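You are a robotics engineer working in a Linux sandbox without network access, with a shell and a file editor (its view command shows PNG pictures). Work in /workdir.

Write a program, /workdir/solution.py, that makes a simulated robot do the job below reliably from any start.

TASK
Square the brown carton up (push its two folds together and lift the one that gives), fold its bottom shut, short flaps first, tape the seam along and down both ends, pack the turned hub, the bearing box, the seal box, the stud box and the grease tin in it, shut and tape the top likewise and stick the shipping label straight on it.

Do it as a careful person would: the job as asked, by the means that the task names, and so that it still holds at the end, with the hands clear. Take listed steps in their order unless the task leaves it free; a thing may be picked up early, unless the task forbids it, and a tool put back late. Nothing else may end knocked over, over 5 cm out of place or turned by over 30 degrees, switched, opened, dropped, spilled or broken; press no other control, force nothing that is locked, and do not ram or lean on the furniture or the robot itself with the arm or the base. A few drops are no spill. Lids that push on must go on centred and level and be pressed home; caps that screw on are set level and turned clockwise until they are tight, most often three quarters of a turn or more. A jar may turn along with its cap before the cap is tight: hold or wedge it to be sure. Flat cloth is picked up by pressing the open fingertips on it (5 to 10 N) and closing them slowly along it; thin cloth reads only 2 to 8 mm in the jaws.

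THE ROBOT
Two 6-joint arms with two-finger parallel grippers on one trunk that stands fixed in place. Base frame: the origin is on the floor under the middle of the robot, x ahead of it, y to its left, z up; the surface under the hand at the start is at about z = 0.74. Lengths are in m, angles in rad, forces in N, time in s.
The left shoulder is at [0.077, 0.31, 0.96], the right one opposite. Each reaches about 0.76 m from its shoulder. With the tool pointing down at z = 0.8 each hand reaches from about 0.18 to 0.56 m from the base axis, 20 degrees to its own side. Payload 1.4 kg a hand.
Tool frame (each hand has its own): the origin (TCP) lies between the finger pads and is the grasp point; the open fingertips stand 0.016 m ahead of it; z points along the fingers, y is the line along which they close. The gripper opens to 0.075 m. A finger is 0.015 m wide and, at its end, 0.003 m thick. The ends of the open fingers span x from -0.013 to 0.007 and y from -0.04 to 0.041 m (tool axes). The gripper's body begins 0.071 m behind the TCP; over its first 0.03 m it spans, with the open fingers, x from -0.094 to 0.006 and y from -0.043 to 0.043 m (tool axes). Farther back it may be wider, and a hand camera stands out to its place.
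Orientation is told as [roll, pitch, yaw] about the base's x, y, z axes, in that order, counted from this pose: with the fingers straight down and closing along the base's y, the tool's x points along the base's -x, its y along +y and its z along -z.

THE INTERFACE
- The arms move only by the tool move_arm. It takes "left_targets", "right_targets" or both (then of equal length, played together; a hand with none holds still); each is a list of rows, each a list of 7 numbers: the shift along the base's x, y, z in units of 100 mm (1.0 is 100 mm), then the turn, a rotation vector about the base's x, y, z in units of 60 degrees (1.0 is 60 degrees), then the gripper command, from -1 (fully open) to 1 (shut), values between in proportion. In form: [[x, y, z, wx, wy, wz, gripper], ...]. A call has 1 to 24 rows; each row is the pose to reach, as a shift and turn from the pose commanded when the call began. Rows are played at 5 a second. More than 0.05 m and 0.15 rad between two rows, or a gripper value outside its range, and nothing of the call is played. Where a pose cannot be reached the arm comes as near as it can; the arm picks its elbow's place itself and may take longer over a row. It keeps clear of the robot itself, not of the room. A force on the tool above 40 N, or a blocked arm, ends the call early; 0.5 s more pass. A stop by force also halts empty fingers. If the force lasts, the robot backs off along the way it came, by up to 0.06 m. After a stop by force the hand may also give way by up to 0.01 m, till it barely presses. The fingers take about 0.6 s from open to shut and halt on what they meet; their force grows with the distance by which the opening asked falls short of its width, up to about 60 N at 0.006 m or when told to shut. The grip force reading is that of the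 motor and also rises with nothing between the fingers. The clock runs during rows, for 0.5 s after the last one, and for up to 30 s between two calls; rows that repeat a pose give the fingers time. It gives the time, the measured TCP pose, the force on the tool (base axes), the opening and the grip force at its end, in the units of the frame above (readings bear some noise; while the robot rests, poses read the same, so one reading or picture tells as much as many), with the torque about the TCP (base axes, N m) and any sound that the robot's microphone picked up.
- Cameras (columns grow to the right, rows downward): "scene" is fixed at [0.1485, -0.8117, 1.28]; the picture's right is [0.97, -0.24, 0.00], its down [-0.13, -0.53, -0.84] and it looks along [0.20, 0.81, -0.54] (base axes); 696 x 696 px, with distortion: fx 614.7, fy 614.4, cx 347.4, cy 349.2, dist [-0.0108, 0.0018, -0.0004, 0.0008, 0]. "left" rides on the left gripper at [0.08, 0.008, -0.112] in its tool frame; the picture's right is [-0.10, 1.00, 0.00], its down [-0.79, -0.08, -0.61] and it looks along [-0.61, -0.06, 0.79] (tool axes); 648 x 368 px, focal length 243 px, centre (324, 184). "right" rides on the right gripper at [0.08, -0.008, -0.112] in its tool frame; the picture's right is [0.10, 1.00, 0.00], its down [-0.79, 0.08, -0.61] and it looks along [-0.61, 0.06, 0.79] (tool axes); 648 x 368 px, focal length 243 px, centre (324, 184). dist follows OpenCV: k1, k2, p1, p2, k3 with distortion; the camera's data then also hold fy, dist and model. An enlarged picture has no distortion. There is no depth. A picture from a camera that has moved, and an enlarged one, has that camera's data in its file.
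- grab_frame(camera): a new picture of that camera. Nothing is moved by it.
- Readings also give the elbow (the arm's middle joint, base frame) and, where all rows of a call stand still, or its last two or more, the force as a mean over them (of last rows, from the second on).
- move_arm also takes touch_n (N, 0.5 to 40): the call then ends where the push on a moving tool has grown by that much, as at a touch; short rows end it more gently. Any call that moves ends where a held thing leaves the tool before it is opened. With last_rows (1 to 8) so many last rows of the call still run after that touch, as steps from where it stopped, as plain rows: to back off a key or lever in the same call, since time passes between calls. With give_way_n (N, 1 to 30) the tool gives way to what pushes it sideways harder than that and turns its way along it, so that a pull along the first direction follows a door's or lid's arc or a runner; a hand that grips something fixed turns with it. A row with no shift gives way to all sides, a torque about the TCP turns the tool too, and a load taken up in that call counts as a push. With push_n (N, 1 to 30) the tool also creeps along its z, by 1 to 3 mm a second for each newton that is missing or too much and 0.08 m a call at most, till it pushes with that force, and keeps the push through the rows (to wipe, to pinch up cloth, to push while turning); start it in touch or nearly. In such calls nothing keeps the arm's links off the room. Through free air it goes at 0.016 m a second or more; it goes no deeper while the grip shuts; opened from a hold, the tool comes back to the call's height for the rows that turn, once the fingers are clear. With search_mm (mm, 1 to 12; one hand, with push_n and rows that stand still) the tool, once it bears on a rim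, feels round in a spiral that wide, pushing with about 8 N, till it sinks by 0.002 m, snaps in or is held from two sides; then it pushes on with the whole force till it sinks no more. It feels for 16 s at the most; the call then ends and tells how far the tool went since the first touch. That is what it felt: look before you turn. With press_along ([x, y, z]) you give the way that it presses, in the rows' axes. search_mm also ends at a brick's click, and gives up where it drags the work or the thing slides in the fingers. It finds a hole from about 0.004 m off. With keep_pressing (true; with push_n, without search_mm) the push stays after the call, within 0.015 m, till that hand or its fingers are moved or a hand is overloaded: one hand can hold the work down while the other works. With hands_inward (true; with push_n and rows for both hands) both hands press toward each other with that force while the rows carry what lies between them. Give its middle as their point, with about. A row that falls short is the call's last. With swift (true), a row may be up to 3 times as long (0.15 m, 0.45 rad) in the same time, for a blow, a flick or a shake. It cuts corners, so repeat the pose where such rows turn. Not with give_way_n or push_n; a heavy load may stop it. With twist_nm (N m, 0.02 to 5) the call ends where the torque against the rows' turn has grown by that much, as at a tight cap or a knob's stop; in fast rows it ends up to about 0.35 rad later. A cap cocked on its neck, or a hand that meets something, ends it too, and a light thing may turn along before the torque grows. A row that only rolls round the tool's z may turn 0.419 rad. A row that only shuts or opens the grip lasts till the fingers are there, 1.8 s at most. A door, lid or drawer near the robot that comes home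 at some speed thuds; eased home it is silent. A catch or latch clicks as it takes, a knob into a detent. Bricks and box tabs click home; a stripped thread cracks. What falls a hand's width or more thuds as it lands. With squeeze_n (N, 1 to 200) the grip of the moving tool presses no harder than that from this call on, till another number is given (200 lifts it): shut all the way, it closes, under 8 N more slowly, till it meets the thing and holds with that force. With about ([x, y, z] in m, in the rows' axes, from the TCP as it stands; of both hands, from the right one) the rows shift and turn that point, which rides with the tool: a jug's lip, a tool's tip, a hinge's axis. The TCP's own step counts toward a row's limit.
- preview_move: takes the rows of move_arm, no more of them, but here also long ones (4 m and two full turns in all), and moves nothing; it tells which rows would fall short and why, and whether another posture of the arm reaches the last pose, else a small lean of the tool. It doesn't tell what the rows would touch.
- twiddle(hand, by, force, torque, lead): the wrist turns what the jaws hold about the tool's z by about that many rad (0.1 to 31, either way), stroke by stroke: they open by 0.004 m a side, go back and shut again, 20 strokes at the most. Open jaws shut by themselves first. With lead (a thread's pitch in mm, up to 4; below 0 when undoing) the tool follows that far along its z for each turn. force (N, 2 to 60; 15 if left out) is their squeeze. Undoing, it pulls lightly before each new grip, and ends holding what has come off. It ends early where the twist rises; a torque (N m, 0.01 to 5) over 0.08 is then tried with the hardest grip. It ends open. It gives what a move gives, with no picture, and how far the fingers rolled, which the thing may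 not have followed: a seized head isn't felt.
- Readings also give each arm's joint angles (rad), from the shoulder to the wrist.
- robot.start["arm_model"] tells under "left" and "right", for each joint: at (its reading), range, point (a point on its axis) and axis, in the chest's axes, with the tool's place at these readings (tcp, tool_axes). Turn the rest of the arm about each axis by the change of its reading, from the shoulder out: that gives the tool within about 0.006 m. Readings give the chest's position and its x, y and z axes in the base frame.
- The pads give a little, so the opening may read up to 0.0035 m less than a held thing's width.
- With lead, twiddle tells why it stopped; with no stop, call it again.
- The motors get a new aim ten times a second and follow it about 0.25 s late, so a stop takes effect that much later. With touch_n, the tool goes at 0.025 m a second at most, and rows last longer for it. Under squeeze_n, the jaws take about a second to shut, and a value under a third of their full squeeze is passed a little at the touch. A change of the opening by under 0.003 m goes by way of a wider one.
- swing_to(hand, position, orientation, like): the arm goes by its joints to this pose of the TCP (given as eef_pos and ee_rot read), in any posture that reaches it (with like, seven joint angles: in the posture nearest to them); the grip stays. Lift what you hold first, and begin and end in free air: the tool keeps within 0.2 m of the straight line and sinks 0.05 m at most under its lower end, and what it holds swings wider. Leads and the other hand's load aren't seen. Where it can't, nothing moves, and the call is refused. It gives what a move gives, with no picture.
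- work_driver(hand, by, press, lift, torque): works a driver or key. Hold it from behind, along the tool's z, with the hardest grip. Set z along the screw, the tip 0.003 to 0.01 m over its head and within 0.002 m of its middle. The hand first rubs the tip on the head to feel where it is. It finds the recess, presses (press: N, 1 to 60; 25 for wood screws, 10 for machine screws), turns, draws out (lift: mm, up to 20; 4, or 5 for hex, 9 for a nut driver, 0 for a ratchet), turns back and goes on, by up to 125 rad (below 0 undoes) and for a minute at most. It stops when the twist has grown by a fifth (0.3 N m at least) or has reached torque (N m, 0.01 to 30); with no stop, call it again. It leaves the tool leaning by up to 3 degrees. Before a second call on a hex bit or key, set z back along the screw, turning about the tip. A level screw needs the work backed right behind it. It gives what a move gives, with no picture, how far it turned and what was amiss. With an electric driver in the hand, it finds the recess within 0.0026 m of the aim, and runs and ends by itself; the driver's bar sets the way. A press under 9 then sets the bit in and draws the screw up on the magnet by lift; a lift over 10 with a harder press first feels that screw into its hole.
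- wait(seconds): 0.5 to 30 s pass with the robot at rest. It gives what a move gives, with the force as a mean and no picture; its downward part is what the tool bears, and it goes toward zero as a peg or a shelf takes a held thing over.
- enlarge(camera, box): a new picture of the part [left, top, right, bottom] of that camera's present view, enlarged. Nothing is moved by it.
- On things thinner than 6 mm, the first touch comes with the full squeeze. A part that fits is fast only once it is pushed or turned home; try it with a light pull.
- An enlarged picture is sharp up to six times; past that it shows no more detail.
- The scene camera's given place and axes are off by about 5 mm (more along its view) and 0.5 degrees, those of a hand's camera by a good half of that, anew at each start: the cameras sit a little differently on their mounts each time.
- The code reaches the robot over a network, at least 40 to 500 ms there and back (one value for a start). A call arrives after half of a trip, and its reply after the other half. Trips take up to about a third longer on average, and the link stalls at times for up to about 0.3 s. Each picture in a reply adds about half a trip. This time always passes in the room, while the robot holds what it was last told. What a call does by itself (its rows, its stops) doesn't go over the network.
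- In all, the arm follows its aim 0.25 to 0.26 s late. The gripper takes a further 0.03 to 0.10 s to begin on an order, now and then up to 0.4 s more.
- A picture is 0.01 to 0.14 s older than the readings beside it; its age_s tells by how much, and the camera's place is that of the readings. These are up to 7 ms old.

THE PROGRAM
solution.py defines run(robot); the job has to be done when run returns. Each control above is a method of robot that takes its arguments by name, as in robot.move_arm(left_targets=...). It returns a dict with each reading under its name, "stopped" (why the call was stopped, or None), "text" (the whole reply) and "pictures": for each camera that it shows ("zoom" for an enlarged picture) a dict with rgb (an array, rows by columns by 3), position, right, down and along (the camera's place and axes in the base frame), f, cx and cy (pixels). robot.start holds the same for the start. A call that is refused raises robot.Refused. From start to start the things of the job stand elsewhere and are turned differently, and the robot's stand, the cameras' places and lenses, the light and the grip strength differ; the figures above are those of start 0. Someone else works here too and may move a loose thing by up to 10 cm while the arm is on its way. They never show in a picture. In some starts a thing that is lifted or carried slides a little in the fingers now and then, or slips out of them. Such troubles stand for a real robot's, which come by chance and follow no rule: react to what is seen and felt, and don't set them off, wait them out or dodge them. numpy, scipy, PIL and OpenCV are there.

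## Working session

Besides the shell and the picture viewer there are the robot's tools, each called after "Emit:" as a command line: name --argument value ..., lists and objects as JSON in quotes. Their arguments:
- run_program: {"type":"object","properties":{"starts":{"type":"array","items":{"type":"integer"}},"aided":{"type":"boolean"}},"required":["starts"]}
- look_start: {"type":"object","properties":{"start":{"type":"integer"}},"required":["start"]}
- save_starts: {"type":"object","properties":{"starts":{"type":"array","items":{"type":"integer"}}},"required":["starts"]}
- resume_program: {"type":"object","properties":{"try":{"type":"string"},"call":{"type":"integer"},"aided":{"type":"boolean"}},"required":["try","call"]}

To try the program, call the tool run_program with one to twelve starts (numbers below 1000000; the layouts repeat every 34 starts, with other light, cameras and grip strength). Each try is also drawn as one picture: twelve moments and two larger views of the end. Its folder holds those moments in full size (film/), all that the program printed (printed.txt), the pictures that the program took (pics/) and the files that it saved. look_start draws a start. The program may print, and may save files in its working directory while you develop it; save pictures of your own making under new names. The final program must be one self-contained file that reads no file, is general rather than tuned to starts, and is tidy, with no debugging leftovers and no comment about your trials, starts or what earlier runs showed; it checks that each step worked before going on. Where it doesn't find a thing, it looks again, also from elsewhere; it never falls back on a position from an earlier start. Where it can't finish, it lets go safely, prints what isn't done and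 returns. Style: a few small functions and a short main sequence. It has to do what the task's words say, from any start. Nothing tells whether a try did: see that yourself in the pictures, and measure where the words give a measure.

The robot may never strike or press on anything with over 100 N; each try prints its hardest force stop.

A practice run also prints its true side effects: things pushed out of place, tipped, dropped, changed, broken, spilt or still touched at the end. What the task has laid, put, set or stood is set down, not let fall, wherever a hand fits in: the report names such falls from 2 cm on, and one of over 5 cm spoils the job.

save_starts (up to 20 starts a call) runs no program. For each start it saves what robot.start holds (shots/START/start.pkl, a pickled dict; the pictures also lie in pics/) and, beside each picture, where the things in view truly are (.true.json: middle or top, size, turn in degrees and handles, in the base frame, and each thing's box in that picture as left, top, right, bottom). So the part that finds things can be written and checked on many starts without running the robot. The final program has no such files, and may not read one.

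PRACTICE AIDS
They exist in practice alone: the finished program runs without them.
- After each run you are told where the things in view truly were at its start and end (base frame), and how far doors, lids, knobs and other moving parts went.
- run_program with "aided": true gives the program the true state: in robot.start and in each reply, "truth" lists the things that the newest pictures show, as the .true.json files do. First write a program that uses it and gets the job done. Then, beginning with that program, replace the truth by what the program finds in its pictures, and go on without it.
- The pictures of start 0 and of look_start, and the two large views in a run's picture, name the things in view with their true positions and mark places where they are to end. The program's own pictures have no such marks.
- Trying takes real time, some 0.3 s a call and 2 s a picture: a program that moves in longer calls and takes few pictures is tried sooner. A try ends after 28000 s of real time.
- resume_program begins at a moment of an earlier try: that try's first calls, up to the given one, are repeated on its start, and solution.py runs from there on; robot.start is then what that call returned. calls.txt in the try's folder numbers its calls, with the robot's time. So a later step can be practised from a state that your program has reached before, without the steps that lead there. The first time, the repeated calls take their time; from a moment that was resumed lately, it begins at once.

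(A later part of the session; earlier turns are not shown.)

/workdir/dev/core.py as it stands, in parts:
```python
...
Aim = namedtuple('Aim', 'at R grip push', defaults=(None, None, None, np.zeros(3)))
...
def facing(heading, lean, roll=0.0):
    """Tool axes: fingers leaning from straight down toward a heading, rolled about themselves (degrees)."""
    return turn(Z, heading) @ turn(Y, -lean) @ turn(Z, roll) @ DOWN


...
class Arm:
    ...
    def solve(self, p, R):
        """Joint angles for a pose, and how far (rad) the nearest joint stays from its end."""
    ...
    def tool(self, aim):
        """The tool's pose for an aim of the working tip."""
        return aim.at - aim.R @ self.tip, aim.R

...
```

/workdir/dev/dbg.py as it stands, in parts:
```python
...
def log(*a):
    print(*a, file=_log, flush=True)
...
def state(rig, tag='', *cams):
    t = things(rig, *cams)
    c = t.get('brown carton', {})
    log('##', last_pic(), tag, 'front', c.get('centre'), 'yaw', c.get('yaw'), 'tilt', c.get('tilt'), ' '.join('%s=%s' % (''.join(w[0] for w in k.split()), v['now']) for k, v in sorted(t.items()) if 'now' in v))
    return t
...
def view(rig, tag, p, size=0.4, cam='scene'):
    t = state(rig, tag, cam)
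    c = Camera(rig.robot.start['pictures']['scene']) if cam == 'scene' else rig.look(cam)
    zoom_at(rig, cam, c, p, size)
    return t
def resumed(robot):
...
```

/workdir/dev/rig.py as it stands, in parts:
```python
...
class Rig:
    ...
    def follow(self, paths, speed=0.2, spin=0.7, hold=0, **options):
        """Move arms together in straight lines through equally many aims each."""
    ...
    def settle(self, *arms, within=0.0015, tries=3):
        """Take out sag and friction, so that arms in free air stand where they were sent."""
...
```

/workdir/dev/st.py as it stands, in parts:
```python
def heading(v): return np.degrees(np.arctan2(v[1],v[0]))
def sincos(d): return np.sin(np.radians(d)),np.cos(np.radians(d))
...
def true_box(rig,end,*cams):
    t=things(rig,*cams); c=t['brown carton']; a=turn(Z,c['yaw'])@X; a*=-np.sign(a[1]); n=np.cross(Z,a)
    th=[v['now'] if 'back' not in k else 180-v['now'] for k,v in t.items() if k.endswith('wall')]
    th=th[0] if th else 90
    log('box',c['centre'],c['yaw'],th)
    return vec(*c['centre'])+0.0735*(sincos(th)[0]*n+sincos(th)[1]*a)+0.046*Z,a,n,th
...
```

```bash
cd /workdir && cat dev/core.py dev/rig.py
```

```text
from collections import namedtuple

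import numpy as np
import cv2
from scipy.spatial.transform import Rotation as Rot

TABLE = 0.74
DOWN = np.diag([-1.0, 1.0, -1.0])
X, Y, Z = np.eye(3)
OPEN, SHUT = -1.0, 1.0
FINGERTIP = 0.016 * Z
Aim = namedtuple('Aim', 'at R grip push', defaults=(None, None, None, np.zeros(3)))
STIFFNESS = np.array([80.0, 80.0, 80.0, 10.0, 10.0, 10.0])


def vec(*a):
    return np.array(a, float)


def unit(v):
    return np.asarray(v, float) / np.linalg.norm(v)


def turn(axis, degrees):
    return Rot.from_rotvec(unit(axis) * np.radians(degrees)).as_matrix()


def rotvec(matrix):
    return Rot.from_matrix(matrix).as_rotvec()


def facing(heading, lean, roll=0.0):
    """Tool axes: fingers leaning from straight down toward a heading, rolled about themselves (degrees)."""
    return turn(Z, heading) @ turn(Y, -lean) @ turn(Z, roll) @ DOWN


def jaws(width):
    """Gripper command for an opening in metres."""
    return float(np.clip(1 - 2 * width / 0.075, -1, 1))


class Arm:
    """One arm: its readings, the pose last commanded and its kinematics."""

    def __init__(self, name, start):
        self.name = name
        model = start['arm_model'][name]
        real = [0, 1, 3, 4, 5, 6]
        chest, axes = vec(*start['chest position']), np.array(start['chest axes']).T
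        self.zero = np.array(model['at'])[real]
        self.limits = np.array(model['range'])[real]
        self.points = np.array(model['point'])[real] @ axes.T + chest
        self.axes = np.array([unit(a) for a in np.array(model['axis'])[real] @ axes.T])
        self.home = (axes @ model['tcp'] + chest,
                     Rot.from_matrix(axes @ np.array(model['tool_axes']).T).as_matrix())
        self.shoulder = vec(*self.points[0, :2], self.points[1, 2])
        self.read(start)
        self.tip, self.load = FINGERTIP, None
        self.reset(jaws(self.width))

    def read(self, reply):
        get = lambda key: np.array(reply[self.name + '_' + key], float)
        self.p = get('eef_pos')
        self.R = Rot.from_euler('xyz', get('ee_rot')).as_matrix() @ DOWN
        self.force, self.width = get('force'), float(get('width'))
        self.q = get('joint angles')[[0, 1, 3, 4, 5, 6]]

    def chain(self, q):
        """Tool pose, and each joint's point and axis, at these joint angles."""
        R, t, points, axes = np.eye(3), np.zeros(3), [], []
        for point, axis, angle in zip(self.points, self.axes, q - self.zero):
            points.append(R @ point + t)
            axes.append(R @ axis)
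            step = cv2.Rodrigues(axis * angle)[0]
            t = t + R @ (point - step @ point)
            R = R @ step
        return R @ self.home[0] + t, R @ self.home[1], np.array(points), np.array(axes)

    def solve(self, p, R):
        """Joint angles for a pose, and how far (rad) the nearest joint stays from its end."""
        x, z = R[:, 0], R[:, 2]
        wrist = p - 0.1665 * z - 0.0437 * x - self.shoulder
        swing = np.arctan2(wrist[1], wrist[0])
        out = vec(np.cos(swing), np.sin(swing), 0)
        pitch = np.arctan2(-z[2], z @ out)
        far, high = wrist @ out - 0.0738 * np.cos(pitch) - 0.02, wrist[2] + 0.0738 * np.sin(pitch)
        stretch = (far ** 2 + high ** 2 - 0.264 ** 2 - 0.2522 ** 2) / (2 * 0.264 * 0.2522)
        bend = np.arccos(np.clip(stretch, -1, 1))
        upper = np.arctan2(high, far) + np.arctan2(0.2522 * np.sin(bend), 0.264 + 0.2522 * np.cos(bend))
        side = np.sin(pitch) * out + np.cos(pitch) * Z
        mirror = np.sign(self.axes[0, 2])
        q = vec(mirror * swing, np.pi / 2 - upper, bend + 0.2402, pitch + upper - bend - 0.2402,
                np.pi / 2 - mirror * np.arcsin(np.clip(z @ np.cross(Z, out), -1, 1)),
                mirror * np.arctan2(np.cross(x, side) @ z, -side @ x))
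        room = min((q - self.limits[:, 0]).min(), (self.limits[:, 1] - q).min(), bend - 0.15)
        return q, float(room if stretch < 1 else 1 - stretch - 0.15)

    def bearing(self, p, R, loads):
        """The pose to command so that the soft joints stand at (p, R) while they exert (force, point) loads."""
        q = np.clip(self.solve(p, R)[0], *self.limits.T)
        here, faced, points, axes = self.chain(q)
        torque = sum(np.cross(axes, at - points) @ force for force, at in loads)
        there, turned = self.chain(np.clip(q + torque / STIFFNESS, *self.limits.T))[:2]
        return p + there - here, turned @ faced.T @ R

    def tool(self, aim):
        """The tool's pose for an aim of the working tip."""
        return aim.at - aim.R @ self.tip, aim.R

    def command(self, aim):
        """The pose to command for an aim, allowing for the load, the push and the known offset."""
        (p, R), loads = self.tool(aim), []
        if self.load:
            loads.append((self.load[0] * Z, p + R @ self.load[1]))
        if aim.push.any():
            loads.append((aim.push, aim.at))
        if loads:
            p, R = self.bearing(p, R, loads)
        return p + self.trim[:3], Rot.from_rotvec(self.trim[3:]).as_matrix() @ R

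    def work_with(self, tip, load=None):
        """From now on aims place this point of the tool; load is a weight and the point where it hangs."""
        self.aim = self.aim._replace(at=self.aim.at + self.aim.R @ (tip - self.tip))
        self.tip, self.load = tip, load

    def reset(self, grip):
        self.aim, self.sent, self.trim = Aim(self.at, self.R, grip), (self.p, self.R), np.zeros(6)

    @property
    def at(self):
        return self.p + self.R @ self.tip


class Camera:
    """A picture with the place of the camera that took it."""

    def __init__(self, picture):
        self.rgb = np.asarray(picture['rgb'])
        self.at = np.array(picture['position'], float)
        axes = np.array([picture[k] for k in ('right', 'down', 'along')], float).T
        self.R = Rot.from_matrix(axes).as_matrix()
        self.K = np.array([[picture['f'], 0, picture['cx']],
                           [0, picture.get('fy', picture['f']), picture['cy']], [0, 0, 1.0]])
        self.dist = np.array(picture.get('dist', np.zeros(5)), float)

    def project(self, points):
        points = np.asarray(points, float)
        c = (points.reshape(-1, 3) - self.at) @ self.R
        x, y = (c[:, :2] / np.maximum(c[:, 2:], 1e-4)).T
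        k1, k2, p1, p2, k3 = self.dist
        r2 = np.minimum(x * x + y * y, 4.0)
        gain = 1 + r2 * (k1 + r2 * (k2 + r2 * k3))
        u = x * gain + 2 * p1 * x * y + p2 * (r2 + 2 * x * x)
        v = y * gain + p1 * (r2 + 2 * y * y) + 2 * p2 * x * y
        uv = np.c_[u, v] * np.diag(self.K)[:2] + self.K[:2, 2] - 0.5
        return uv.reshape(points.shape[:-1] + (2,))

    def rays(self, pixels):
        pixels = np.asarray(pixels, float).reshape(-1, 1, 2) + 0.5
        flat = cv2.undistortPoints(pixels, self.K, self.dist).reshape(-1, 2)
        return np.c_[flat, np.ones(len(flat))] @ self.R.T

    def on_plane(self, pixels, z):
        rays = self.rays(pixels)
        return self.at + rays * ((z - self.at[2]) / rays[:, 2])[:, None]
def blend(a, b, share):
    """The aim that share of the way from aim a to aim b."""
    R = Rot.from_rotvec(share * rotvec(b.R @ a.R.T)).as_matrix() @ a.R
    return Aim(a.at + share * (b.at - a.at), R, b.grip, a.push + share * (b.push - a.push))


def after(last, aim):
    """An aim in which what was left out stays as it was."""
    return Aim(*(old if new is None else new for old, new in zip(last, aim)))


def steps_between(a, b, speed, spin):
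    """How many rows it takes from one pose to another."""
    return int(np.ceil(5 * max(np.linalg.norm(b[0] - a[0]) / speed,
                               np.linalg.norm(rotvec(b[1] @ a[1].T)) / spin, 0.01)))


class Rig:
    """Both arms and the cameras."""

    def __init__(self, robot):
        self.robot = robot
        self.left, self.right = Arm('left', robot.start), Arm('right', robot.start)
        self.arms = (self.left, self.right)
        self.reply = robot.start

    def note(self, reply):
        self.reply = reply
        for arm in self.arms:
            arm.read(reply)
        return reply

    def look(self, camera):
        return Camera(self.robot.grab_frame(camera=camera)['pictures'][camera])

    def zoom(self, camera, box):
        return Camera(self.robot.enlarge(camera=camera, box=[int(v) for v in box])['pictures']['zoom'])

    def play(self, aims, **options):
        """Play equally many aims for one or both arms as rows; tells why it stopped, if it did."""
        rows, last = {arm: [] for arm in aims}, {arm: arm.sent for arm in aims}
        for step in zip(*aims.values()):
            sent = {arm: arm.command(aim) for arm, aim in zip(aims, step)}
            count = max(steps_between(last[arm], sent[arm], 0.245, 0.74) for arm in aims)
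            for arm, aim in zip(aims, step):
                ends = [Aim(*pose, aim.grip, aim.push) for pose in (last[arm], sent[arm])]
                rows[arm] += [(blend(*ends, (k + 1) / count), aim) for k in range(count)]
            last = sent
        for first in range(0, len(rows[arm]), 24):
            targets = {arm.name + '_targets': [
                [*((row.at - arm.sent[0]) * 10).tolist(), *(rotvec(row.R @ arm.sent[1].T) / np.radians(60)).tolist(),
                 row.grip] for row, _ in part[first:first + 24]] for arm, part in rows.items()}
            reply = self.note(self.robot.move_arm(**targets, **options))
            trouble = reply['stopped']
            for arm, part in rows.items():
                row, arm.aim = part[first:first + 24][-1]
                arm.sent = row[:2]
                self.trace(arm, reply)  # DEV
                short = any(key.startswith(arm.name + ' hand') and 'reach' in key for key in reply)
                if reply['stopped'] or short:
                    arm.reset(row.grip)
                    trouble = trouble or 'out of reach'
            if trouble:
                return trouble
        return None

    def follow(self, paths, speed=0.2, spin=0.7, hold=0, **options):
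        """Move arms together in straight lines through equally many aims each."""
        aims = {arm: [arm.aim] for arm in paths}
        for step in zip(*paths.values()):
            legs = {arm: (aims[arm][-1], after(aims[arm][-1], to)) for arm, to in zip(paths, step)}
            count = max(steps_between(arm.command(a), arm.command(b), speed, spin) for arm, (a, b) in legs.items())
            for arm, (a, b) in legs.items():
                aims[arm] += [blend(a, b, (k + 1) / count) for k in range(count)]
        return self.play({arm: part[1:] + part[-1:] * hold for arm, part in aims.items()}, **options)

    def travel(self, goals):
        """Move arms through free air by their joints, which keeps every pose on the way within reach."""
        goals = {arm: after(arm.aim, goal) for arm, goal in goals.items()}
        ends = {arm: [np.clip(arm.solve(*arm.tool(aim))[0], *(arm.limits + vec(0.02, -0.02)).T)
                      for aim in (arm.aim, goal)] for arm, goal in goals.items()}
        count = max(int(np.abs(b - a).max() / 0.12) + 2 for a, b in ends.values())
        aims = {arm: [] for arm in goals}
        for arm, (a, b) in ends.items():
            arm.trim = np.zeros(6)
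            for k in range(1, count):
                p, R = arm.chain(a + (b - a) * k / count)[:2]
                at = p + R @ arm.tip
                at[2] = max(at[2], min(arm.aim.at[2], goals[arm].at[2]))
                aims[arm].append(Aim(at, R, goals[arm].grip))
            aims[arm].append(goals[arm])
        return self.play(aims)

    def go(self, arm, at=None, R=None, grip=None, push=np.zeros(3), **options):
        return self.follow({arm: [Aim(at, R, grip, push)]}, **options)

    def shift(self, arm, by, **options):
        return self.go(arm, arm.aim.at + by, **options)

    def settle(self, *arms, within=0.0015, tries=3):
        """Take out sag and friction, so that arms in free air stand where they were sent."""
        for _ in range(tries):
            off = {arm: np.r_[arm.tool(arm.aim)[0] - arm.p, rotvec(arm.aim.R @ arm.R.T)] for arm in arms}
            off = {arm: error for arm, error in off.items()
                   if np.linalg.norm(error[:3]) > within or np.linalg.norm(error[3:]) > 0.025}
            if not off:
                return
            for arm, error in off.items():
                arm.trim = arm.trim + 0.8 * error
            self.play({arm: [arm.aim] for arm in off})
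```

```bash
cd /workdir && cat dev/dbg.py dev/st.py dev/e.py; cat mk.sh last.sh
```

```text
# ---- development only ----
import os, time, json, pickle
np.set_printoptions(precision=3, suppress=True, linewidth=200)
VERBOSE = True
_log = open('trace.txt', 'a')
def log(*a):
    print(*a, file=_log, flush=True)
def _trace(self, arm, reply):
    extra = [k + ':' + str(reply[k])[:80] for k in reply if not k.startswith(('left_', 'right_', 'chest')) and k not in ('truth', 'pictures', 'text', 'time', 'stopped') and 'joints allow' not in k]
    f = lambda v, k=1: ','.join('%d' % round(x * k) for x in v)
    log(arm.name[0].upper(), 't%.0f' % reply['time'], 'at', f(arm.at, 1000), 'e', f(arm.at - arm.aim.at, 1000),
        'd', f(np.degrees(rotvec(arm.R @ arm.aim.R.T))), 'F', f(arm.force), 'w%.1f' % (1000 * arm.width), reply['stopped'] or '', *extra)
Rig.trace = _trace
def things(rig, *cams):
    out = {}
    for c in cams or ('scene',):
        r = rig.robot.grab_frame(camera=c)
        for t in r.get('truth', []):
            out[t['name'].replace('brown carton ', '')] = t
    return out
def last_pic():
    import glob
    return os.path.basename(max(glob.glob('pics/*.png') or ['-']))[:3]
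def state(rig, tag='', *cams):
    t = things(rig, *cams)
    c = t.get('brown carton', {})
    log('##', last_pic(), tag, 'front', c.get('centre'), 'yaw', c.get('yaw'), 'tilt', c.get('tilt'), ' '.join('%s=%s' % (''.join(w[0] for w in k.split()), v['now']) for k, v in sorted(t.items()) if 'now' in v))
    return t
def zoom_at(rig, name, cam, p, size):
    uv = cam.project(p); r = size / 2 * cam.K[0, 0] / np.linalg.norm(p - cam.at)
    h, w = cam.rgb.shape[:2]; rx = r * w / h
    x0 = int(np.clip(uv[0] - rx, 0, max(0, w - 2 * rx))); y0 = int(np.clip(uv[1] - r, 0, max(0, h - 2 * r)))
    return rig.zoom(name, [x0, y0, min(w, x0 + 2 * rx), min(h, y0 + 2 * r)])
def start_no():
    return int(os.getcwd().rsplit('start', 1)[1].split('_')[0])
def view(rig, tag, p, size=0.4, cam='scene'):
    t = state(rig, tag, cam)
    c = Camera(rig.robot.start['pictures']['scene']) if cam == 'scene' else rig.look(cam)
    zoom_at(rig, cam, c, p, size)
    return t
def resumed(robot):
    s=robot.start
    if 'arm_model' not in s or 'scene' not in s.get('pictures',{}):
        s0=pickle.load(open('/workdir/shots/%d/start.pkl'%(start_no()%34),'rb')) if os.path.exists('/workdir/shots') else None
        log('keys',list(s))
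        if 'left_eef_pos' not in s: s.update({k:v for k,v in robot.wait(seconds=0.5).items() if k!='pictures'})
        if 'arm_model' not in s: s['arm_model']=s0['arm_model']
        s['pictures']=robot.grab_frame(camera='scene')['pictures']
    return Rig(robot)
def heading(v): return np.degrees(np.arctan2(v[1],v[0]))
def sincos(d): return np.sin(np.radians(d)),np.cos(np.radians(d))
def true_flat(rig):
    c=things(rig)['brown carton']; e2=-turn(Z,c['yaw'])@X
    return vec(*c['centre'][:2],TABLE),np.cross(e2,Z),e2
def true_box(rig,end,*cams):
    t=things(rig,*cams); c=t['brown carton']; a=turn(Z,c['yaw'])@X; a*=-np.sign(a[1]); n=np.cross(Z,a)
    th=[v['now'] if 'back' not in k else 180-v['now'] for k,v in t.items() if k.endswith('wall')]
    th=th[0] if th else 90
    log('box',c['centre'],c['yaw'],th)
    return vec(*c['centre'])+0.0735*(sincos(th)[0]*n+sincos(th)[1]*a)+0.046*Z,a,n,th
def square(rig,dwell):
    L,R=rig.left,rig.right
    o,e1,e2=true_flat(rig); h=heading(e1)
    RL,RR=facing(h,30,-90),facing(h+85,35,-90)
    lip=o-0.137*e1-0.02*e2; fold=o-0.275*e2-0.02*e1
    rig.travel({L:Aim(lip+0.1*Z,RL,SHUT),R:Aim(fold+0.1*Z,RR,SHUT)})
    rig.follow({L:[Aim(lip+0.02*Z)],R:[Aim(fold+0.02*Z)]},speed=.1); rig.settle(L,R)
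    rig.follow({L:[Aim(lip,push=-2*Z)],R:[Aim(fold,push=-2*Z)]},speed=.03,hold=1)
    z0,zr=L.at[2],R.at[2]
    rig.go(R,fold+(zr+0.01-TABLE)*Z)
    lip[2]=z0
    for k in range(3):
        rig.go(L,lip+0.02*Z); rig.go(L,lip+0.004*Z,speed=.03); rig.settle(L,within=.001)
        lip=lip+0.025*e1
        rig.go(L,lip+0.005*Z,speed=.03); lip=vec(*L.at[:2],z0)
        rig.go(L,lip+0.002*Z,push=-13*Z,speed=.03,spin=.15,hold=1)
        if L.at[2]<z0+0.004: break
        lip=lip-0.015*e1; rig.go(L,L.at+0.01*Z)
    state(rig,'press'); o,e1,e2=true_flat(rig)
    fold=o-0.275*e2-0.025*e1; fold[2]=zr
    rig.go(R,fold+0.01*Z); rig.go(R,fold,push=-Z,speed=.04); rig.go(R,fold+0.024*e2,push=2*e2-Z,speed=.04,hold=1)
    hinge=R.at+0.148*e2
    arc=lambda a,r: hinge+r*(sincos(a)[0]*Z-sincos(a)[1]*e2)
    rig.follow({R:[Aim(arc(a,.148),push=2*e2+Z) for a in range(5,61,5)]},speed=.08); state(rig,'60')
    rig.follow({R:[Aim(arc(a,.135),push=2*e2) for a in range(70,141,10)]},speed=.1,hold=1); state(rig,'140'); rig.robot.wait(seconds=dwell)
    rig.follow({R:[Aim(arc(a,.135)) for a in range(130,69,-10)]+[Aim(arc(60,.15))]},speed=.08)
    rig.follow({L:[Aim(L.at+0.01*Z),Aim(L.at+0.05*Z-0.04*e1)],R:[Aim(arc(60,.16)),Aim(arc(60,.2))]},speed=.1)
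    return state(rig,'squared')
def tip_up(rig,end,goal):
    L,R=rig.left,rig.right
    o,e1,e2=true_flat(rig)
    L.work_with(np.zeros(3)); g=o-0.103*e1+0.005*e2+0.149*Z; R0=facing(heading(e1)-50,90,-90)
    rig.go(L,L.at+0.05*Z+0.05*e2)
    rig.travel({L:Aim(g-0.06*e1+.02*e2,turn(e2,20)@R0,jaws(.05)),R:Aim(vec(.36,-.45,.95),facing(0,20))}); rig.settle(L)
    rig.go(L,g,speed=.1)
    pivot=o+0.121*e1; move=goal-(pivot+0.075*e1)
    def pose(a,lift=0,grip=None): return Aim(pivot+turn(e2,a)@(g-pivot)+move*np.clip((a-20)/40,0,1)+lift*Z,turn(e2,np.clip(a,20,62))@R0,grip)
    rig.follow({L:[pose(0,0,jaws(.025)),pose(10),pose(20)]},speed=.1); rig.settle(L); rig.go(L,grip=SHUT,hold=3); view(rig,'pinch',vec(.43,-.15,.87),.45)
    rig.follow({L:[pose(30,.01),pose(40,.015),pose(50,.015),pose(62,.015)]},speed=.15); rig.settle(L); view(rig,'hanging',vec(.43,-.15,.87),.45)
    rig.follow({L:[pose(62),pose(62,0,jaws(.012)),pose(70,0,jaws(.02)),pose(80,0,jaws(.03)),pose(90,0,jaws(.04))]},speed=.05); view(rig,'standing',vec(.43,-.15,.87),.45)
    rig.shift(L,0.05*Z,speed=.1); L.work_with(FINGERTIP)
def fold(rig,end,r=.05):
    L,R=rig.left,rig.right
    c,a,n,th=true_box(rig,end); d=heading(a); rim=c-0.004*Z
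    def arc(out,half,deg,r=r,base=rim): return base+half*out+r*(sincos(deg)[1]*Z-sincos(deg)[0]*out)
    RL,RR=facing(d+5,32),facing(d+168,32)
    both=lambda degs,**k: rig.follow({L:[Aim(arc(-a,.106,x)) for x in degs],R:[Aim(arc(a,.106,x)+.008*n) for x in degs]},**k)
    rig.travel({L:Aim(arc(-a,.15,0,.11),RL,SHUT),R:Aim(arc(a,.17,0,.06)+.01*n,RR,SHUT)})
    both([-30]); rig.settle(L,R); both(range(-20,31,10),speed=.05); state(rig,'short 30')
    both(range(40,71,10),speed=.05); view(rig,'short 70',c,.4)
    both(range(80,151,10),speed=.06); view(rig,'short 150',c,.4); rig.robot.wait(seconds=5)
    both(range(130,29,-20),speed=.08); view(rig,'short free',c,.4)
    c,a,n,th=true_box(rig,end); d=heading(a)
    RL,RR=facing(d+45,50),facing(d+150,45)
    pl=lambda x,r=.055: arc(-n,.076,x,r,c)-.015*a
    pr=lambda x,r=.055: arc(n,.076,x,r,c)+.015*a
    rig.follow({L:[Aim(arc(-a,.15,0,.05)),Aim(pl(-30)-.13*a,RL),Aim(pl(-30))],
                R:[Aim(arc(a,.15,0,.05)),Aim(pr(-30)+.13*a,RR),Aim(pr(-30))]},speed=.12); rig.settle(L,R)
    view(rig,'long 0',c,.4)
    both=lambda degs,**k: rig.follow({L:[Aim(pl(x)) for x in degs],R:[Aim(pr(x)) for x in degs]},**k)
    both(range(-20,51,10),speed=.06); view(rig,'long 50',c,.4)
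    both(range(60,111,10),speed=.06); view(rig,'long 110',c,.4); rig.robot.wait(seconds=8)
    rig.follow({L:[Aim(pl(x)) for x in (70,50,30,10)]+[Aim(pl(10)-.13*a)],R:[Aim(pr(x)) for x in (70,50,30,10)]+[Aim(pr(10)+.13*a)]},speed=.1); view(rig,'long free',c,.4)
def run(robot):
    rig=resumed(robot); L,R=rig.left,rig.right
    c,a,n,th=true_box(rig,'bottom'); d=heading(a); rim=c-0.004*Z
    def arc(out,deg,r,side,Rm,f=1): 
        s,co=sincos(deg); F=f*min(.15+.004*max(deg,0),.35)/r*(deg>=0)
        return Aim(rim+side+.107*out+r*(co*Z-s*out),Rm,None,F*(-co*out-s*Z))
    lean=lambda x: np.clip(65-.5*x,30,65)
    if start_no()==41:
        pl=lambda x,f=1: arc(-a,x,.06,-.008*n,facing(d+5,lean(x)),f); pr=lambda x,f=1: arc(a,x,.06,.008*n,facing(d+170,lean(x)),f)
        rig.travel({L:Aim(rim-.15*a+.11*Z,facing(d+5,55),SHUT),R:Aim(rim+.17*a+.06*Z,facing(d+170,65),SHUT)})
        rig.follow({L:[pl(-20)],R:[pr(-20)]}); rig.settle(L,R)
        for x in (0,15,30,45,60,90,115,140):
            rig.follow({L:[pl(x)],R:[pr(x)]},speed=.05,spin=.3); state(rig,str(x))
        view(rig,'',c,.4); robot.wait(seconds=5)
        rig.follow({L:[pl(x,0) for x in (120,90,60,30)],R:[pr(x,0) for x in (120,90,60,30)]},speed=.05); view(rig,'free',c,.4)
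    else:
        near=c-0.0735*(sincos(th)[0]*n+sincos(th)[1]*a); rim=near+.0735*n-.004*Z; g=near-0.045*a+0.04*Z
        pr=lambda x,f=1: arc(a,x,.06,-np.interp(x,(40,90),(.045,0))*n,facing(d+175,lean(x)),f)
        rig.travel({L:Aim(g+0.07*Z-.02*a,facing(d,55),jaws(.05)),R:Aim(rim+.18*a+.06*Z,facing(d+175,65),SHUT)}); rig.settle(L,R)
        rig.go(L,g,speed=.08); rig.go(L,grip=SHUT,hold=3); rig.follow({R:[pr(-25)]}); rig.settle(R); state(rig,'held')
        for x in (0,15,30,45,60,90,115,140):
            p=pr(x); rig.follow({L:[Aim(push=-p.push*vec(1,1,0))],R:[p]},speed=.05,spin=.3); state(rig,str(x))
        view(rig,'',c,.4); robot.wait(seconds=5)
        rig.follow({L:[Aim()]*4,R:[pr(x,0) for x in (120,90,60,30)]},speed=.05); view(rig,'free',c,.4)
#!/bin/bash
# usage: mk.sh part...   (concatenates dev parts into solution.py)
cd /workdir/dev; cat core.py rig.py dbg.py "$@" > ../solution.py; python3 -m py_compile ../solution.py && date
#!/bin/bash
# last.sh [pattern] [cols] [scale]: trace of last run (or of S=<start>, or D=<dir>) + montage of its pictures to tmp/m<S>.png
cd /workdir; d=${D:-$(ls -d runs/*start${S:-*} | tail -1)}; echo $d $(date +%T); cat $d/trace.txt 2>/dev/null | grep -E "${G:-.}" | cut -c1-${W:-200} | tail -${T:-200}; tail -5 $d/printed.txt
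[ -n "$1" ] && python3 tmp/mont.py tmp/m${S:-1}.png ${2:-4} ${3:-0.6} $(ls $d/pics/*.png | grep -v /000_ | grep -E "$1" | tail -${N:-99})
exit 0
```

```bash
cd /workdir && S=41 ./last.sh zoom 2 0.6; S=7 ./last.sh; cat runs/020_start41/calls.txt | tail -5; cat tmp/mont.py; cat dev/util.py
```

```text
runs/020_start41 14:12:04
box [0.348, -0.127, 0.861] -96.0 85.5
L t88 at 438,8,1005 e 2,-1,-8 d 1,0,0 F 3,-2,0 w0.0 
R t88 at 401,-311,963 e -2,-2,0 d 0,0,-1 F 0,0,-1 w0.0 
L t89 at 428,-12,953 e 3,1,-7 d 1,0,0 F 3,0,0 w0.0 
R t89 at 414,-269,959 e -1,-1,0 d 0,0,-1 F 0,-1,-1 w0.0 
L t90 at 425,-11,957 e 0,1,-2 d 0,0,0 F 2,0,0 w0.0 
R t90 at 414,-268,961 e -1,0,1 d 0,0,0 F 0,-1,0 w0.0 
L t91 at 424,-12,957 e -1,0,-2 d 0,0,0 F 0,-1,-1 w0.0 
R t91 at 416,-268,961 e 1,0,1 d 0,0,0 F -1,0,0 w0.0 
L t92 at 426,-13,960 e 0,0,1 d 0,0,0 F 1,-1,-1 w0.0 
R t92 at 416,-268,959 e 1,0,0 d 0,0,0 F 2,-2,0 w0.0 
L t94 at 419,-37,970 e -5,-4,7 d -1,0,-1 F 1,0,0 w0.0 
R t94 at 416,-244,963 e -2,3,0 d 1,1,0 F 1,-2,0 w0.0 
## 073 0 front [0.348, -0.126, 0.862] yaw -96.0 tilt 90 bbf=0.4 bw=94.5 fbf=0.8 lbf=4.4 ltf=0.2 lw=85.5 rbf=4.6 rw=85.5
L t96 at 419,-50,969 e -3,-2,8 d -1,0,0 F 0,4,0 w0.0 
R t96 at 419,-232,961 e 0,0,0 d 1,0,0 F 2,-5,1 w0.0 
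## 075 15 front [0.349, -0.127, 0.861] yaw -96.0 tilt 90 bbf=0.4 bw=93.9 fbf=0.8 lbf=14.6 lw=86.1 rbf=16.4 rtf=-0.0 rw=86.1
L t98 at 416,-67,962 e -4,-4,8 d -1,0,0 F -4,5,2 w0.0 
R t98 at 421,-216,954 e 1,2,-1 d 0,-1,0 F -2,-3,2 w0.0 
## 077 30 front [0.349, -0.127, 0.861] yaw -96.0 tilt 90 bbf=0.4 bw=93.7 fbf=0.8 lbf=30.1 lw=86.3 rbf=32.3 rtf=-0.0 rw=86.3
L t100 at 414,-82,951 e -5,-7,5 d -2,0,-1 F -2,4,1 w0.0 
R t100 at 423,-203,945 e 2,2,-1 d 0,-1,1 F 2,-4,3 w0.0 
## 079 45 front [0.349, -0.127, 0.861] yaw -97.0 tilt 90 bbf=-0.1 bw=93.6 fbf=-0.2 lbf=47.3 ltf=0.2 lw=86.4 rbf=46.8 rw=86.4
L t102 at 413,-91,938 e -6,-6,5 d -1,0,-1 F -3,5,3 w0.0 
R t102 at 425,-194,932 e 2,2,-1 d 0,-1,1 F -2,-2,3 w0.0 
## 081 60 front [0.349, -0.127, 0.861] yaw -97.0 tilt 90 bbf=-1.4 bw=93.5 fbf=-1.4 lbf=62.3 ltf=0.2 lw=86.5 rbf=62.4 rw=86.5
L t104 at 414,-95,899 e -3,-2,-4 d 0,1,-1 F -3,2,3 w0.0 
R t104 at 424,-190,899 e 1,-2,-4 d -1,0,0 F -2,0,2 w0.0 
## 083 90 front [0.348, -0.128, 0.861] yaw -97.0 tilt 90 bbf=-1.5 bw=92.5 fbf=-1.5 lbf=106.2 ltf=0.2 lw=87.5 rbf=99.4 rw=87.5
L t106 at 407,-78,862 e -11,9,-15 d 3,2,0 F -1,-3,1 w0.0 
R t106 at 417,-199,871 e -6,-5,-7 d -2,1,0 F 1,2,3 w0.0 
## 085 115 front [0.348, -0.128, 0.861] yaw -97.0 tilt 90 bw=92.5 fbf=-1.5 lbf=145.9 ltf=0.2 lw=87.5 rbf=131.0 rtf=-0.0 rw=87.5
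L t108 at 414,-72,859 e -6,-1,2 d 1,0,-1 F 0,-7,5 w0.0 
R t108 at 419,-212,857 e -2,-3,0 d -2,0,0 F 0,4,6 w0.0 
## 087 140 front [0.351, -0.127, 0.861] yaw -97.0 tilt 90 bw=92.6 fbf=-1.5 lbf=150.8 ltf=0.2 lw=87.3 rbf=150.3 rtf=-0.0 rw=87.4
## 088  front [0.351, -0.127, 0.861] yaw -97.0 tilt 90 bw=92.6 fbf=-1.5 lbf=150.8 ltf=0.2 lw=87.3 rbf=150.3 rtf=-0.0 rw=87.4
L t120 at 421,-65,957 e 1,-2,2 d 0,0,0 F 4,-2,0 w0.0 
R t120 at 422,-218,952 e 2,0,-3 d -1,0,0 F 1,2,-1 w0.0 
## 093 free front [0.352, -0.125, 0.861] yaw -98.0 tilt 90 bbf=-1.4 bw=92.6 fbf=-1.4 lbf=94.4 ltf=0.2 lw=87.4 rbf=93.6 rw=87.4
runs/021_start7 14:12:04
box [0.354, -0.162, 0.861] -94.0 77.4
L t70 at 367,-100,1011 e 9,-3,-6 d 0,-1,0 F 1,0,0 w49.3  right hand out of reach, approached as far as the arm can:row 15 (row 15: joint 4 at its end (1 is at the shoulder); short by 0.02 m and 0
R t70 at 450,-380,951 e 35,-33,-12 d -9,0,-9 F 0,0,1 w0.2  right hand out of reach, approached as far as the arm can:row 15 (row 15: joint 4 at its end (1 is at the shoulder); short by 0.02 m and 0
L t70 at 361,-97,1016 e 2,0,-1 d 0,0,0 F 1,-2,0 w49.3 
L t71 at 359,-96,1016 e 0,1,-1 d 0,0,0 F -2,1,0 w49.3 
L t72 at 357,-97,1017 e -1,0,0 d 0,0,0 F 2,-1,0 w49.3 
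L t74 at 358,-120,964 e 1,-3,17 d -2,-2,-1 F -1,0,3 w49.3 
L t75 at 358,-119,960 e 0,-2,13 d -2,-1,0 F 0,1,2 w2.6 
R t76 at 423,-351,948 e 49,-55,-9 d -6,0,-6 F 0,1,0 w0.2  right hand out of reach, approached as far as the arm can:row 2 (row 2: joint 4, 6 at its end (1 is at the shoulder); short by 0.037 m and
## 066 held front [0.358, -0.16, 0.861] yaw -95.0 tilt 90 bbf=0.4 fbf=-0.4 ftf=1.1 lbf=-0.0 lw=78.2 rbf=-0.0 rtf=-0.0 rw=78.2
L t79 at 357,-122,961 e -1,-5,14 d -2,-1,0 F 1,2,3 w2.6 
R t79 at 379,-269,966 e 4,2,3 d 1,-1,0 F -1,0,-2 w0.2 
## 068 0 front [0.358, -0.162, 0.861] yaw -96.0 tilt 90 bbf=0.4 bw=91.7 fbf=-0.5 ftf=0.9 lbf=-0.0 lw=88.3 rbf=4.9 rw=88.3
L t80 at 357,-122,961 e -1,-5,14 d -2,-1,0 F 0,2,1 w2.6 
R t80 at 377,-254,965 e 1,1,4 d 1,0,0 F 2,-4,2 w0.2 
## 070 15 front [0.358, -0.162, 0.861] yaw -95.0 tilt 90 bbf=0.4 bw=77.2 fbf=-0.6 ftf=0.9 lbf=-0.0 lw=102.8 rbf=11.6 rw=102.8
L t82 at 358,-122,961 e 0,-5,14 d -2,-2,0 F 0,6,1 w2.6 
R t82 at 380,-248,963 e 3,-7,8 d 0,-1,-1 F -1,-7,6 w0.2 
## 072 30 front [0.359, -0.162, 0.861] yaw -95.0 tilt 90 bbf=0.4 bw=76.9 fbf=-1.5 ftf=0.1 lbf=-0.0 lw=103.1 rbf=16.6 rw=103.1
L t83 at 362,-119,960 e 5,-2,13 d -2,-3,0 F -4,9,0 w2.6 
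R t83 at 387,-237,959 e 4,-8,14 d 0,-2,-1 F -1,-6,11 w0.2 
## 074 45 front [0.366, -0.159, 0.861] yaw -95.0 tilt 90 bbf=0.4 bw=78.5 fbf=-3.0 ftf=-2.9 lbf=-0.0 lw=101.5 rbf=25.4 rw=101.5
L t84 at 367,-116,961 e 10,1,14 d -2,-3,1 F -1,8,2 w2.6 
R t84 at 398,-224,952 e 1,-4,19 d 1,-2,-1 F -2,-5,11 w0.2 
## 076 60 front [0.372, -0.155, 0.862] yaw -94.0 tilt 91 bbf=0.4 bw=81.4 fbf=-3.6 ftf=-3.9 lbf=-0.0 lw=98.6 rbf=36.6 rw=98.6
L t86 at 367,-116,961 e 10,1,14 d -2,-2,2 F 2,1,2 w2.6 
R t86 at 411,-212,900 e -13,2,-3 d 0,3,0 F -2,0,2 w0.2 
## 078 90 front [0.371, -0.156, 0.862] yaw -93.0 tilt 90 bbf=0.4 bw=92.6 fbf=-2.0 lbf=-0.0 lw=87.4 rbf=98.0 rtf=-0.0 rw=87.4
L t88 at 366,-116,960 e 9,1,13 d -1,-2,1 F 0,0,2 w2.6 
R t88 at 420,-222,879 e -3,-2,2 d -1,1,0 F -1,2,4 w0.2 
## 080 115 front [0.369, -0.157, 0.861] yaw -94.0 tilt 90 bbf=0.4 bw=93.0 fbf=-1.5 lbf=-0.0 lw=87.0 rbf=122.3 rtf=-0.0 rw=87.0
L t89 at 365,-117,960 e 8,0,13 d -1,-2,1 F 0,-3,1 w2.6 
R t89 at 429,-234,866 e 6,2,9 d 0,-1,0 F 2,5,6 w0.2 
## 082 140 front [0.365, -0.16, 0.861] yaw -95.0 tilt 90 bbf=0.4 bw=93.7 fbf=-1.6 lbf=-0.0 lw=86.3 rbf=136.2 rtf=-0.0 rw=86.3
## 083  front [0.365, -0.16, 0.861] yaw -95.0 tilt 90 bbf=0.4 bw=93.7 fbf=-1.6 lbf=-0.0 lw=86.3 rbf=136.2 rtf=-0.0 rw=86.3
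L t99 at 362,-119,960 e 5,-2,13 d -2,-2,0 F 0,2,1 w2.6 
R t99 at 378,-240,955 e 1,1,0 d 0,0,0 F 0,0,-1 w0.2 
## 088 free front [0.364, -0.16, 0.861] yaw -95.0 tilt 90 bbf=0.4 bw=92.5 fbf=-1.6 ftf=2.6 lbf=-0.0 lw=87.5 rbf=81.3 rw=87.5
74 108.9 s enlarge
75 114.8 s wait
76 119.6 s move_arm
77 119.9 s grab_frame
78 120.4 s enlarge
import sys, cv2, numpy as np
def mont(files, out, cols, scale=1.0, labels=None):
    ims=[]
    for i,f in enumerate(files):
        im=cv2.imread(f) if isinstance(f,str) else f
        im=cv2.resize(im,None,fx=scale,fy=scale,interpolation=cv2.INTER_AREA if scale<1 else cv2.INTER_CUBIC)
        lab=labels[i] if labels else (f if isinstance(f,str) else str(i))
        cv2.putText(im,str(lab)[-40:],(4,14),cv2.FONT_HERSHEY_SIMPLEX,0.45,(0,255,255),1)
        ims.append(im)
    h=max(i.shape[0] for i in ims); w=max(i.shape[1] for i in ims)
    rows=(len(ims)+cols-1)//cols
    M=np.zeros((rows*h,cols*w,3),np.uint8)
    for k,im in enumerate(ims):
        r,c=divmod(k,cols); M[r*h:r*h+im.shape[0],c*w:c*w+im.shape[1]]=im
    cv2.imwrite(out,M)
if __name__=='__main__':
    mont(sys.argv[4:],sys.argv[1],int(sys.argv[2]),float(sys.argv[3]))
import sys,pickle,json,glob,os
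sys.path.insert(0,'/workdir/dev'); sys.path.insert(0,'/workdir/tmp')
import numpy as np, cv2
from mont import mont
np.set_printoptions(precision=3,suppress=True,linewidth=160)
def loadpic(png):
    d=json.load(open(png[:-4]+'.json')); d['rgb']=cv2.imread(png)[:,:,::-1].copy(); return d
def start(i): return pickle.load(open(f'/workdir/shots/{i}/start.pkl','rb'))
def truth(i):
    th={}
    for c in ['scene','left','right']:
        for t in json.load(open(f'/workdir/shots/{i}/pics/000_{c}.true.json'))['things']: th[t['name']]=t
    return th
def topdown(cam,z=0.74,x=(0.1,0.9),y=(-0.85,0.5),res=0.002):
    xs=np.arange(x[1],x[0],-res); ys=np.arange(y[1],y[0],-res)
    P=np.stack(list(np.meshgrid(xs,ys,indexing='ij'))+[np.full((len(xs),len(ys)),z)],-1)
    uv=cam.project(P).astype(np.float32)
    return cv2.remap(cam.rgb[:,:,::-1].copy(),uv[...,0],uv[...,1],cv2.INTER_LINEAR)
```

View /workdir/start0/pics/000_scene.png

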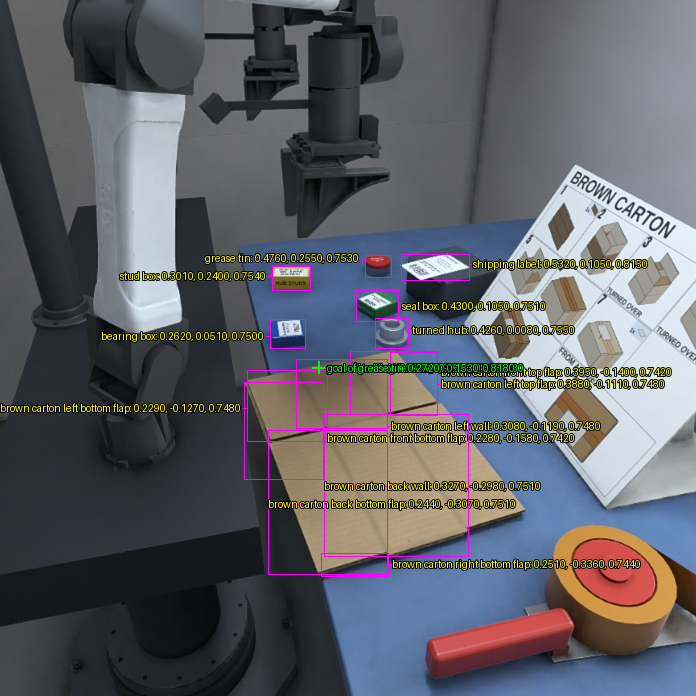

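View /workdir/tmp/m41.png

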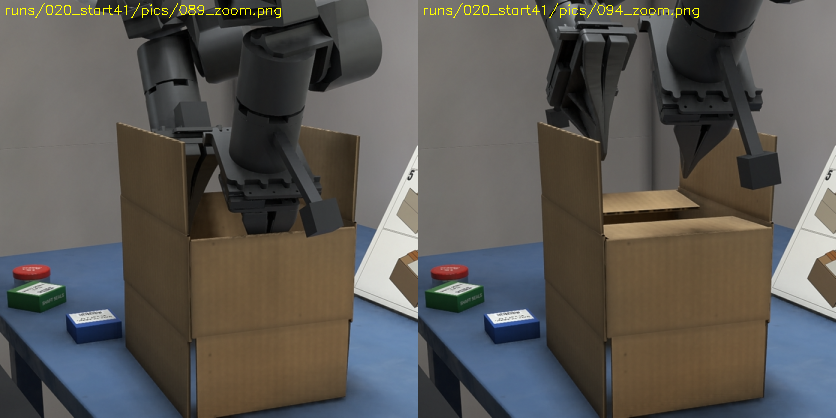

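```bash
cd /workdir
python3 - <<'EOF'
import json
t=json.load(open('/workdir/shots/0/pics/000_scene.true.json'))
print(t.keys())
for x in t['things']: print(x)
EOF
```

```text
dict_keys(['time_s', 'things'])
{'name': 'brown carton', 'centre': [0.311, -0.149, 0.742], 'size': [0.21, 0.091, 0.004], 'yaw': -84.0, 'tilt': 0, 'foot_top_z': [0.74, 0.743]}
{'name': 'turned hub', 'centre': [0.426, 0.008, 0.755], 'size': [0.054, 0.051, 0.03], 'yaw': 162.0, 'tilt': 0, 'foot_top_z': [0.74, 0.77], 'box': [375, 318, 408, 348]}
{'name': 'brown carton inside', 'top': [0.272, -0.153, 0.818], 'size': [0.198, 0.138], 'yaw': -84.0}
{'name': 'bearing box', 'centre': [0.262, 0.051, 0.75], 'size': [0.052, 0.052, 0.02], 'yaw': 85.0, 'tilt': 0, 'foot_top_z': [0.74, 0.76], 'box': [270, 319, 305, 348]}
{'name': 'seal box', 'centre': [0.43, 0.105, 0.751], 'size': [0.052, 0.052, 0.022], 'yaw': -66.0, 'tilt': 0, 'foot_top_z': [0.74, 0.762], 'box': [356, 290, 398, 321]}
{'name': 'stud box', 'centre': [0.301, 0.24, 0.754], 'size': [0.07, 0.042, 0.028], 'yaw': -14.0, 'tilt': 0, 'foot_top_z': [0.74, 0.768], 'box': [272, 266, 310, 290]}
{'name': 'grease tin', 'centre': [0.476, 0.255, 0.753], 'size': [0.05, 0.05, 0.026], 'yaw': 0.0, 'tilt': 0, 'foot_top_z': [0.74, 0.766], 'box': [365, 255, 391, 277]}
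{'name': 'shipping label', 'centre': [0.532, 0.105, 0.815], 'size': [0.064, 0.1, 0.0], 'yaw': -76.0, 'tilt': 0, 'foot_top_z': [0.814, 0.816], 'box': [401, 254, 469, 280]}
{'name': 'brown carton left bottom flap', 'centre': [0.229, -0.127, 0.748], 'handles': [[0.202, -0.154, 0.749]], 'moves': 'turns', 'axis': [0.1, -0.99, 0.03], 'pivot': [0.267, -0.123, 0.748], 'now': 0.0, 'shut_open': [90.0, 0.0], 'box': [247, 370, 327, 441]}
{'name': 'brown carton left wall', 'centre': [0.308, -0.119, 0.748], 'moves': 'turns', 'axis': [-0.99, -0.1, 0.0], 'pivot': [0.316, -0.194, 0.749], 'now': 2.0, 'shut_open': [90.0, 0.0], 'box': [296, 359, 387, 428]}
{'name': 'brown carton front bottom flap', 'centre': [0.228, -0.158, 0.742], 'handles': [[0.195, -0.127, 0.742]], 'moves': 'turns', 'axis': [-0.1, 0.99, 0.0], 'pivot': [0.266, -0.154, 0.742], 'now': 0.0, 'shut_open': [90.0, 0.0], 'box': [244, 382, 323, 479]}
{'name': 'brown carton left top flap', 'centre': [0.388, -0.111, 0.748], 'handles': [[0.417, -0.108, 0.748]], 'moves': 'turns', 'axis': [-0.1, 0.99, -0.03], 'pivot': [0.35, -0.115, 0.748], 'now': 0.0, 'shut_open': [90.0, 0.0], 'box': [350, 351, 437, 414]}
{'name': 'brown carton front top flap', 'centre': [0.395, -0.14, 0.742], 'handles': [[0.424, -0.137, 0.742]], 'moves': 'turns', 'axis': [0.1, -0.99, 0.0], 'pivot': [0.357, -0.144, 0.742], 'now': 0.0, 'shut_open': [90.0, 0.0], 'box': [390, 352, 437, 415]}
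{'name': 'brown carton back bottom flap', 'centre': [0.244, -0.307, 0.751], 'handles': [[0.217, -0.344, 0.751]], 'moves': 'turns', 'axis': [0.1, -0.99, 0.0], 'pivot': [0.282, -0.303, 0.751], 'now': 0.0, 'shut_open': [90.0, 0.0], 'box': [268, 430, 387, 574]}
{'name': 'brown carton back wall', 'centre': [0.327, -0.298, 0.751], 'moves': 'turns', 'axis': [-0.99, -0.1, 0.0], 'pivot': [0.338, -0.403, 0.749], 'now': 178.0, 'shut_open': [90.0, 0.0], 'box': [324, 414, 468, 556]}
{'name': 'brown carton right bottom flap', 'centre': [0.251, -0.336, 0.744], 'handles': [[0.218, -0.316, 0.744]], 'moves': 'turns', 'axis': [-0.1, 0.99, -0.03], 'pivot': [0.289, -0.332, 0.744], 'now': -0.0, 'shut_open': [90.0, 0.0], 'box': [321, 553, 388, 576]}
```

```bash
cd /workdir && cp dev/e.py dev/e_short.py && cat > dev/e.py <<'EOF'
def run(robot):
    rig=resumed(robot); L,R=rig.left,rig.right
    c,a,n,th=true_box(rig,'bottom'); d=heading(a)
    def arc(out,deg,r,side,Rm,f=1): 
        s,co=sincos(deg); F=f*min(.15+.004*max(deg,0),.45)/r*(deg>=0)
        return Aim(c+side+.078*out+r*(co*Z-s*out),Rm,None,F*(-co*out-s*Z))
    RL,RR=facing(d+45,50),facing(d+150,45)
    pl=lambda x,f=1: arc(-n,x,.06,-.03*a,RL,f); pr=lambda x,f=1: arc(n,x,.06,.03*a,RR,f)
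    log(L.solve(*L.tool(pl(-20)))[1],R.solve(*R.tool(pr(-20)))[1])
    rig.follow({L:[Aim(c-.15*a+.08*Z),Aim(pl(-20).at-.11*a,RL),pl(-20)],R:[Aim(c+.15*a+.08*Z),Aim(pr(-20).at+.11*a,RR),pr(-20)]},speed=.15); rig.settle(L,R)
    view(rig,'',c,.4)
    for x in (0,20,40,60,75,90,105,120):
        rig.follow({L:[pl(x)],R:[pr(x)]},speed=.05,spin=.3); state(rig,str(x))
    view(rig,'',c,.4); robot.wait(seconds=5)
    rig.follow({L:[pl(x,0) for x in (90,70,50,30)],R:[pr(x,0) for x in (90,70,50,30)]},speed=.05); view(rig,'free',c,.4)
    for x in (60,90,110):
        rig.follow({L:[pl(x)],R:[pr(x)]},speed=.05,spin=.3); state(rig,str(x))
    robot.wait(seconds=30); robot.wait(seconds=30)
    rig.follow({L:[pl(x,0) for x in (90,70,50,30)],R:[pr(x,0) for x in (90,70,50,30)]},speed=.05); view(rig,'free',c,.4)
    robot.wait(seconds=30); state(rig,'later')
EOF
./mk.sh st.py e.py
```

```text
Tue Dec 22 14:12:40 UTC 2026
```

Emit:
resume_program --try "020_start41" --call 76 --aided true

```text
start 41: the program ran to its end; ended at 263 s after 43 calls; force stops 0; side effects: none; picture: runs/022_start41/film.png
truly, at the start (base frame, m): brown carton middle [0.45, -0.125, 0.742], turned -90.0 degrees; turned hub middle [0.49, 0.199, 0.755], turned 74.0 degrees; brown carton inside top [0.41, -0.125, 0.818], turned -90.0 degrees; bearing box middle [0.346, 0.024, 0.75], turned 169.0 degrees; seal box middle [0.321, 0.172, 0.751], turned 34.0 degrees; stud box middle [0.478, 0.04, 0.754], turned -144.0 degrees; grease tin middle [0.338, 0.253, 0.753], turned -25.0 degrees; shipping label middle [0.568, 0.11, 0.815], turned -90.0 degrees; brown carton left bottom flap middle [0.37, -0.095, 0.748], turned to 0.0 degrees (shut 90.0, open 0.0); brown carton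 front bottom flap middle [0.366, -0.125, 0.742], turned to 0.0 degrees (shut 90.0, open 0.0); brown carton back bottom flap middle [0.366, -0.275, 0.751], turned to 0.0 degrees (shut 90.0, open 0.0); brown carton left wall middle [0.45, -0.095, 0.748], turned to 2.0 degrees (shut 90.0, open 0.0); brown carton right bottom flap middle [0.37, -0.305, 0.744], turned to -0.0 degrees (shut 90.0, open 0.0); brown carton back wall middle [0.45, -0.275, 0.751], turned to 178.0 degrees (shut 90.0, open 0.0); brown carton right wall middle [0.45, -0.305, 0.744], turned to 2.0 degrees (shut 90.0, open 0.0); brown carton left top flap middle [0.53, -0.095, 0.748], turned to 0.0 degrees (shut 90.0, open 0.0)
truly, at the end (base frame, m): brown carton middle [0.358, 0.014, 0.861], turned -137.0 degrees; brown carton inside top [0.41, -0.042, 0.901], turned -137.0 degrees; bearing box middle [0.344, 0.052, 0.75], turned -163.0 degrees; seal box middle [0.321, 0.172, 0.751], turned 34.0 degrees; grease tin middle [0.338, 0.253, 0.753], turned -25.0 degrees; shipping label middle [0.568, 0.11, 0.815], turned -90.0 degrees; brown carton right bottom flap middle [0.358, -0.092, 0.903], turned to 90.2 degrees (shut 90.0, open 0.0); brown carton back bottom flap middle [0.451, -0.096, 0.944], turned to 14.5 degrees (shut 90.0, open 0.0); brown carton front bottom flap middle [0.379, -0.008, 0.93], turned to 53.4 degrees (shut 90.0, open 0.0); brown carton right wall middle [0.329, -0.117, 0.861], turned to 87.4 degrees (shut 90.0, open 0.0); brown carton back wall middle [0.457, -0.103, 0.861], turned to 92.6 degrees (shut 90.0, open 0.0); brown carton left bottom flap middle [0.457, 0.003, 0.903], turned to 90.2 degrees (shut 90.0, open 0.0); brown carton left wall middle [0.487, 0.028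, 0.861], turned to 87.4 degrees (shut 90.0, open 0.0); brown carton right top flap middle [0.329, -0.117, 0.782], turned to -0.0 degrees (shut 90.0, open 0.0); brown carton back top flap middle [0.457, -0.103, 0.778], turned to 0.6 degrees (shut 90.0, open 0.0); brown carton front top flap middle [0.359, 0.014, 0.778], turned to 0.7 degrees (shut 90.0, open 0.0)
truly, parts that move: brown carton left bottom flap turns from 90 (shut) to 0 (open) degrees: 0 at the start, 0 to 150.8 on the way, 90.2 at the end; brown carton front bottom flap turns from 90 (shut) to 0 (open) degrees: 0 at the start, -1.5 to 90.7 on the way, 53.4 at the end; brown carton back bottom flap turns from 90 (shut) to 0 (open) degrees: 0 at the start, -1.5 to 34.2 on the way, 14.5 at the end; brown carton left wall turns from 90 (shut) to 0 (open) degrees: 2 at the start, 2 to 92.4 on the way, 87.4 at the end; brown carton right bottom flap turns from 90 (shut) to 0 (open) degrees: -0 at the start, -0 to 150.3 on the way, 90.2 at the end; brown carton back wall turns from 90 (shut) to 0 (open) degrees: 178 at the start, 87.6 to 178 on the way, 92.6 at the end; brown carton right wall turns from 90 (shut) to 0 (open) degrees: 2 at the start, 2 to 92.4 on the way, 87.4 at the end; brown carton left top flap turns from 90 (shut) to 0 (open) degrees: 0 at the start, 0 to 1.5 on the way, 1.3 at the end
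```

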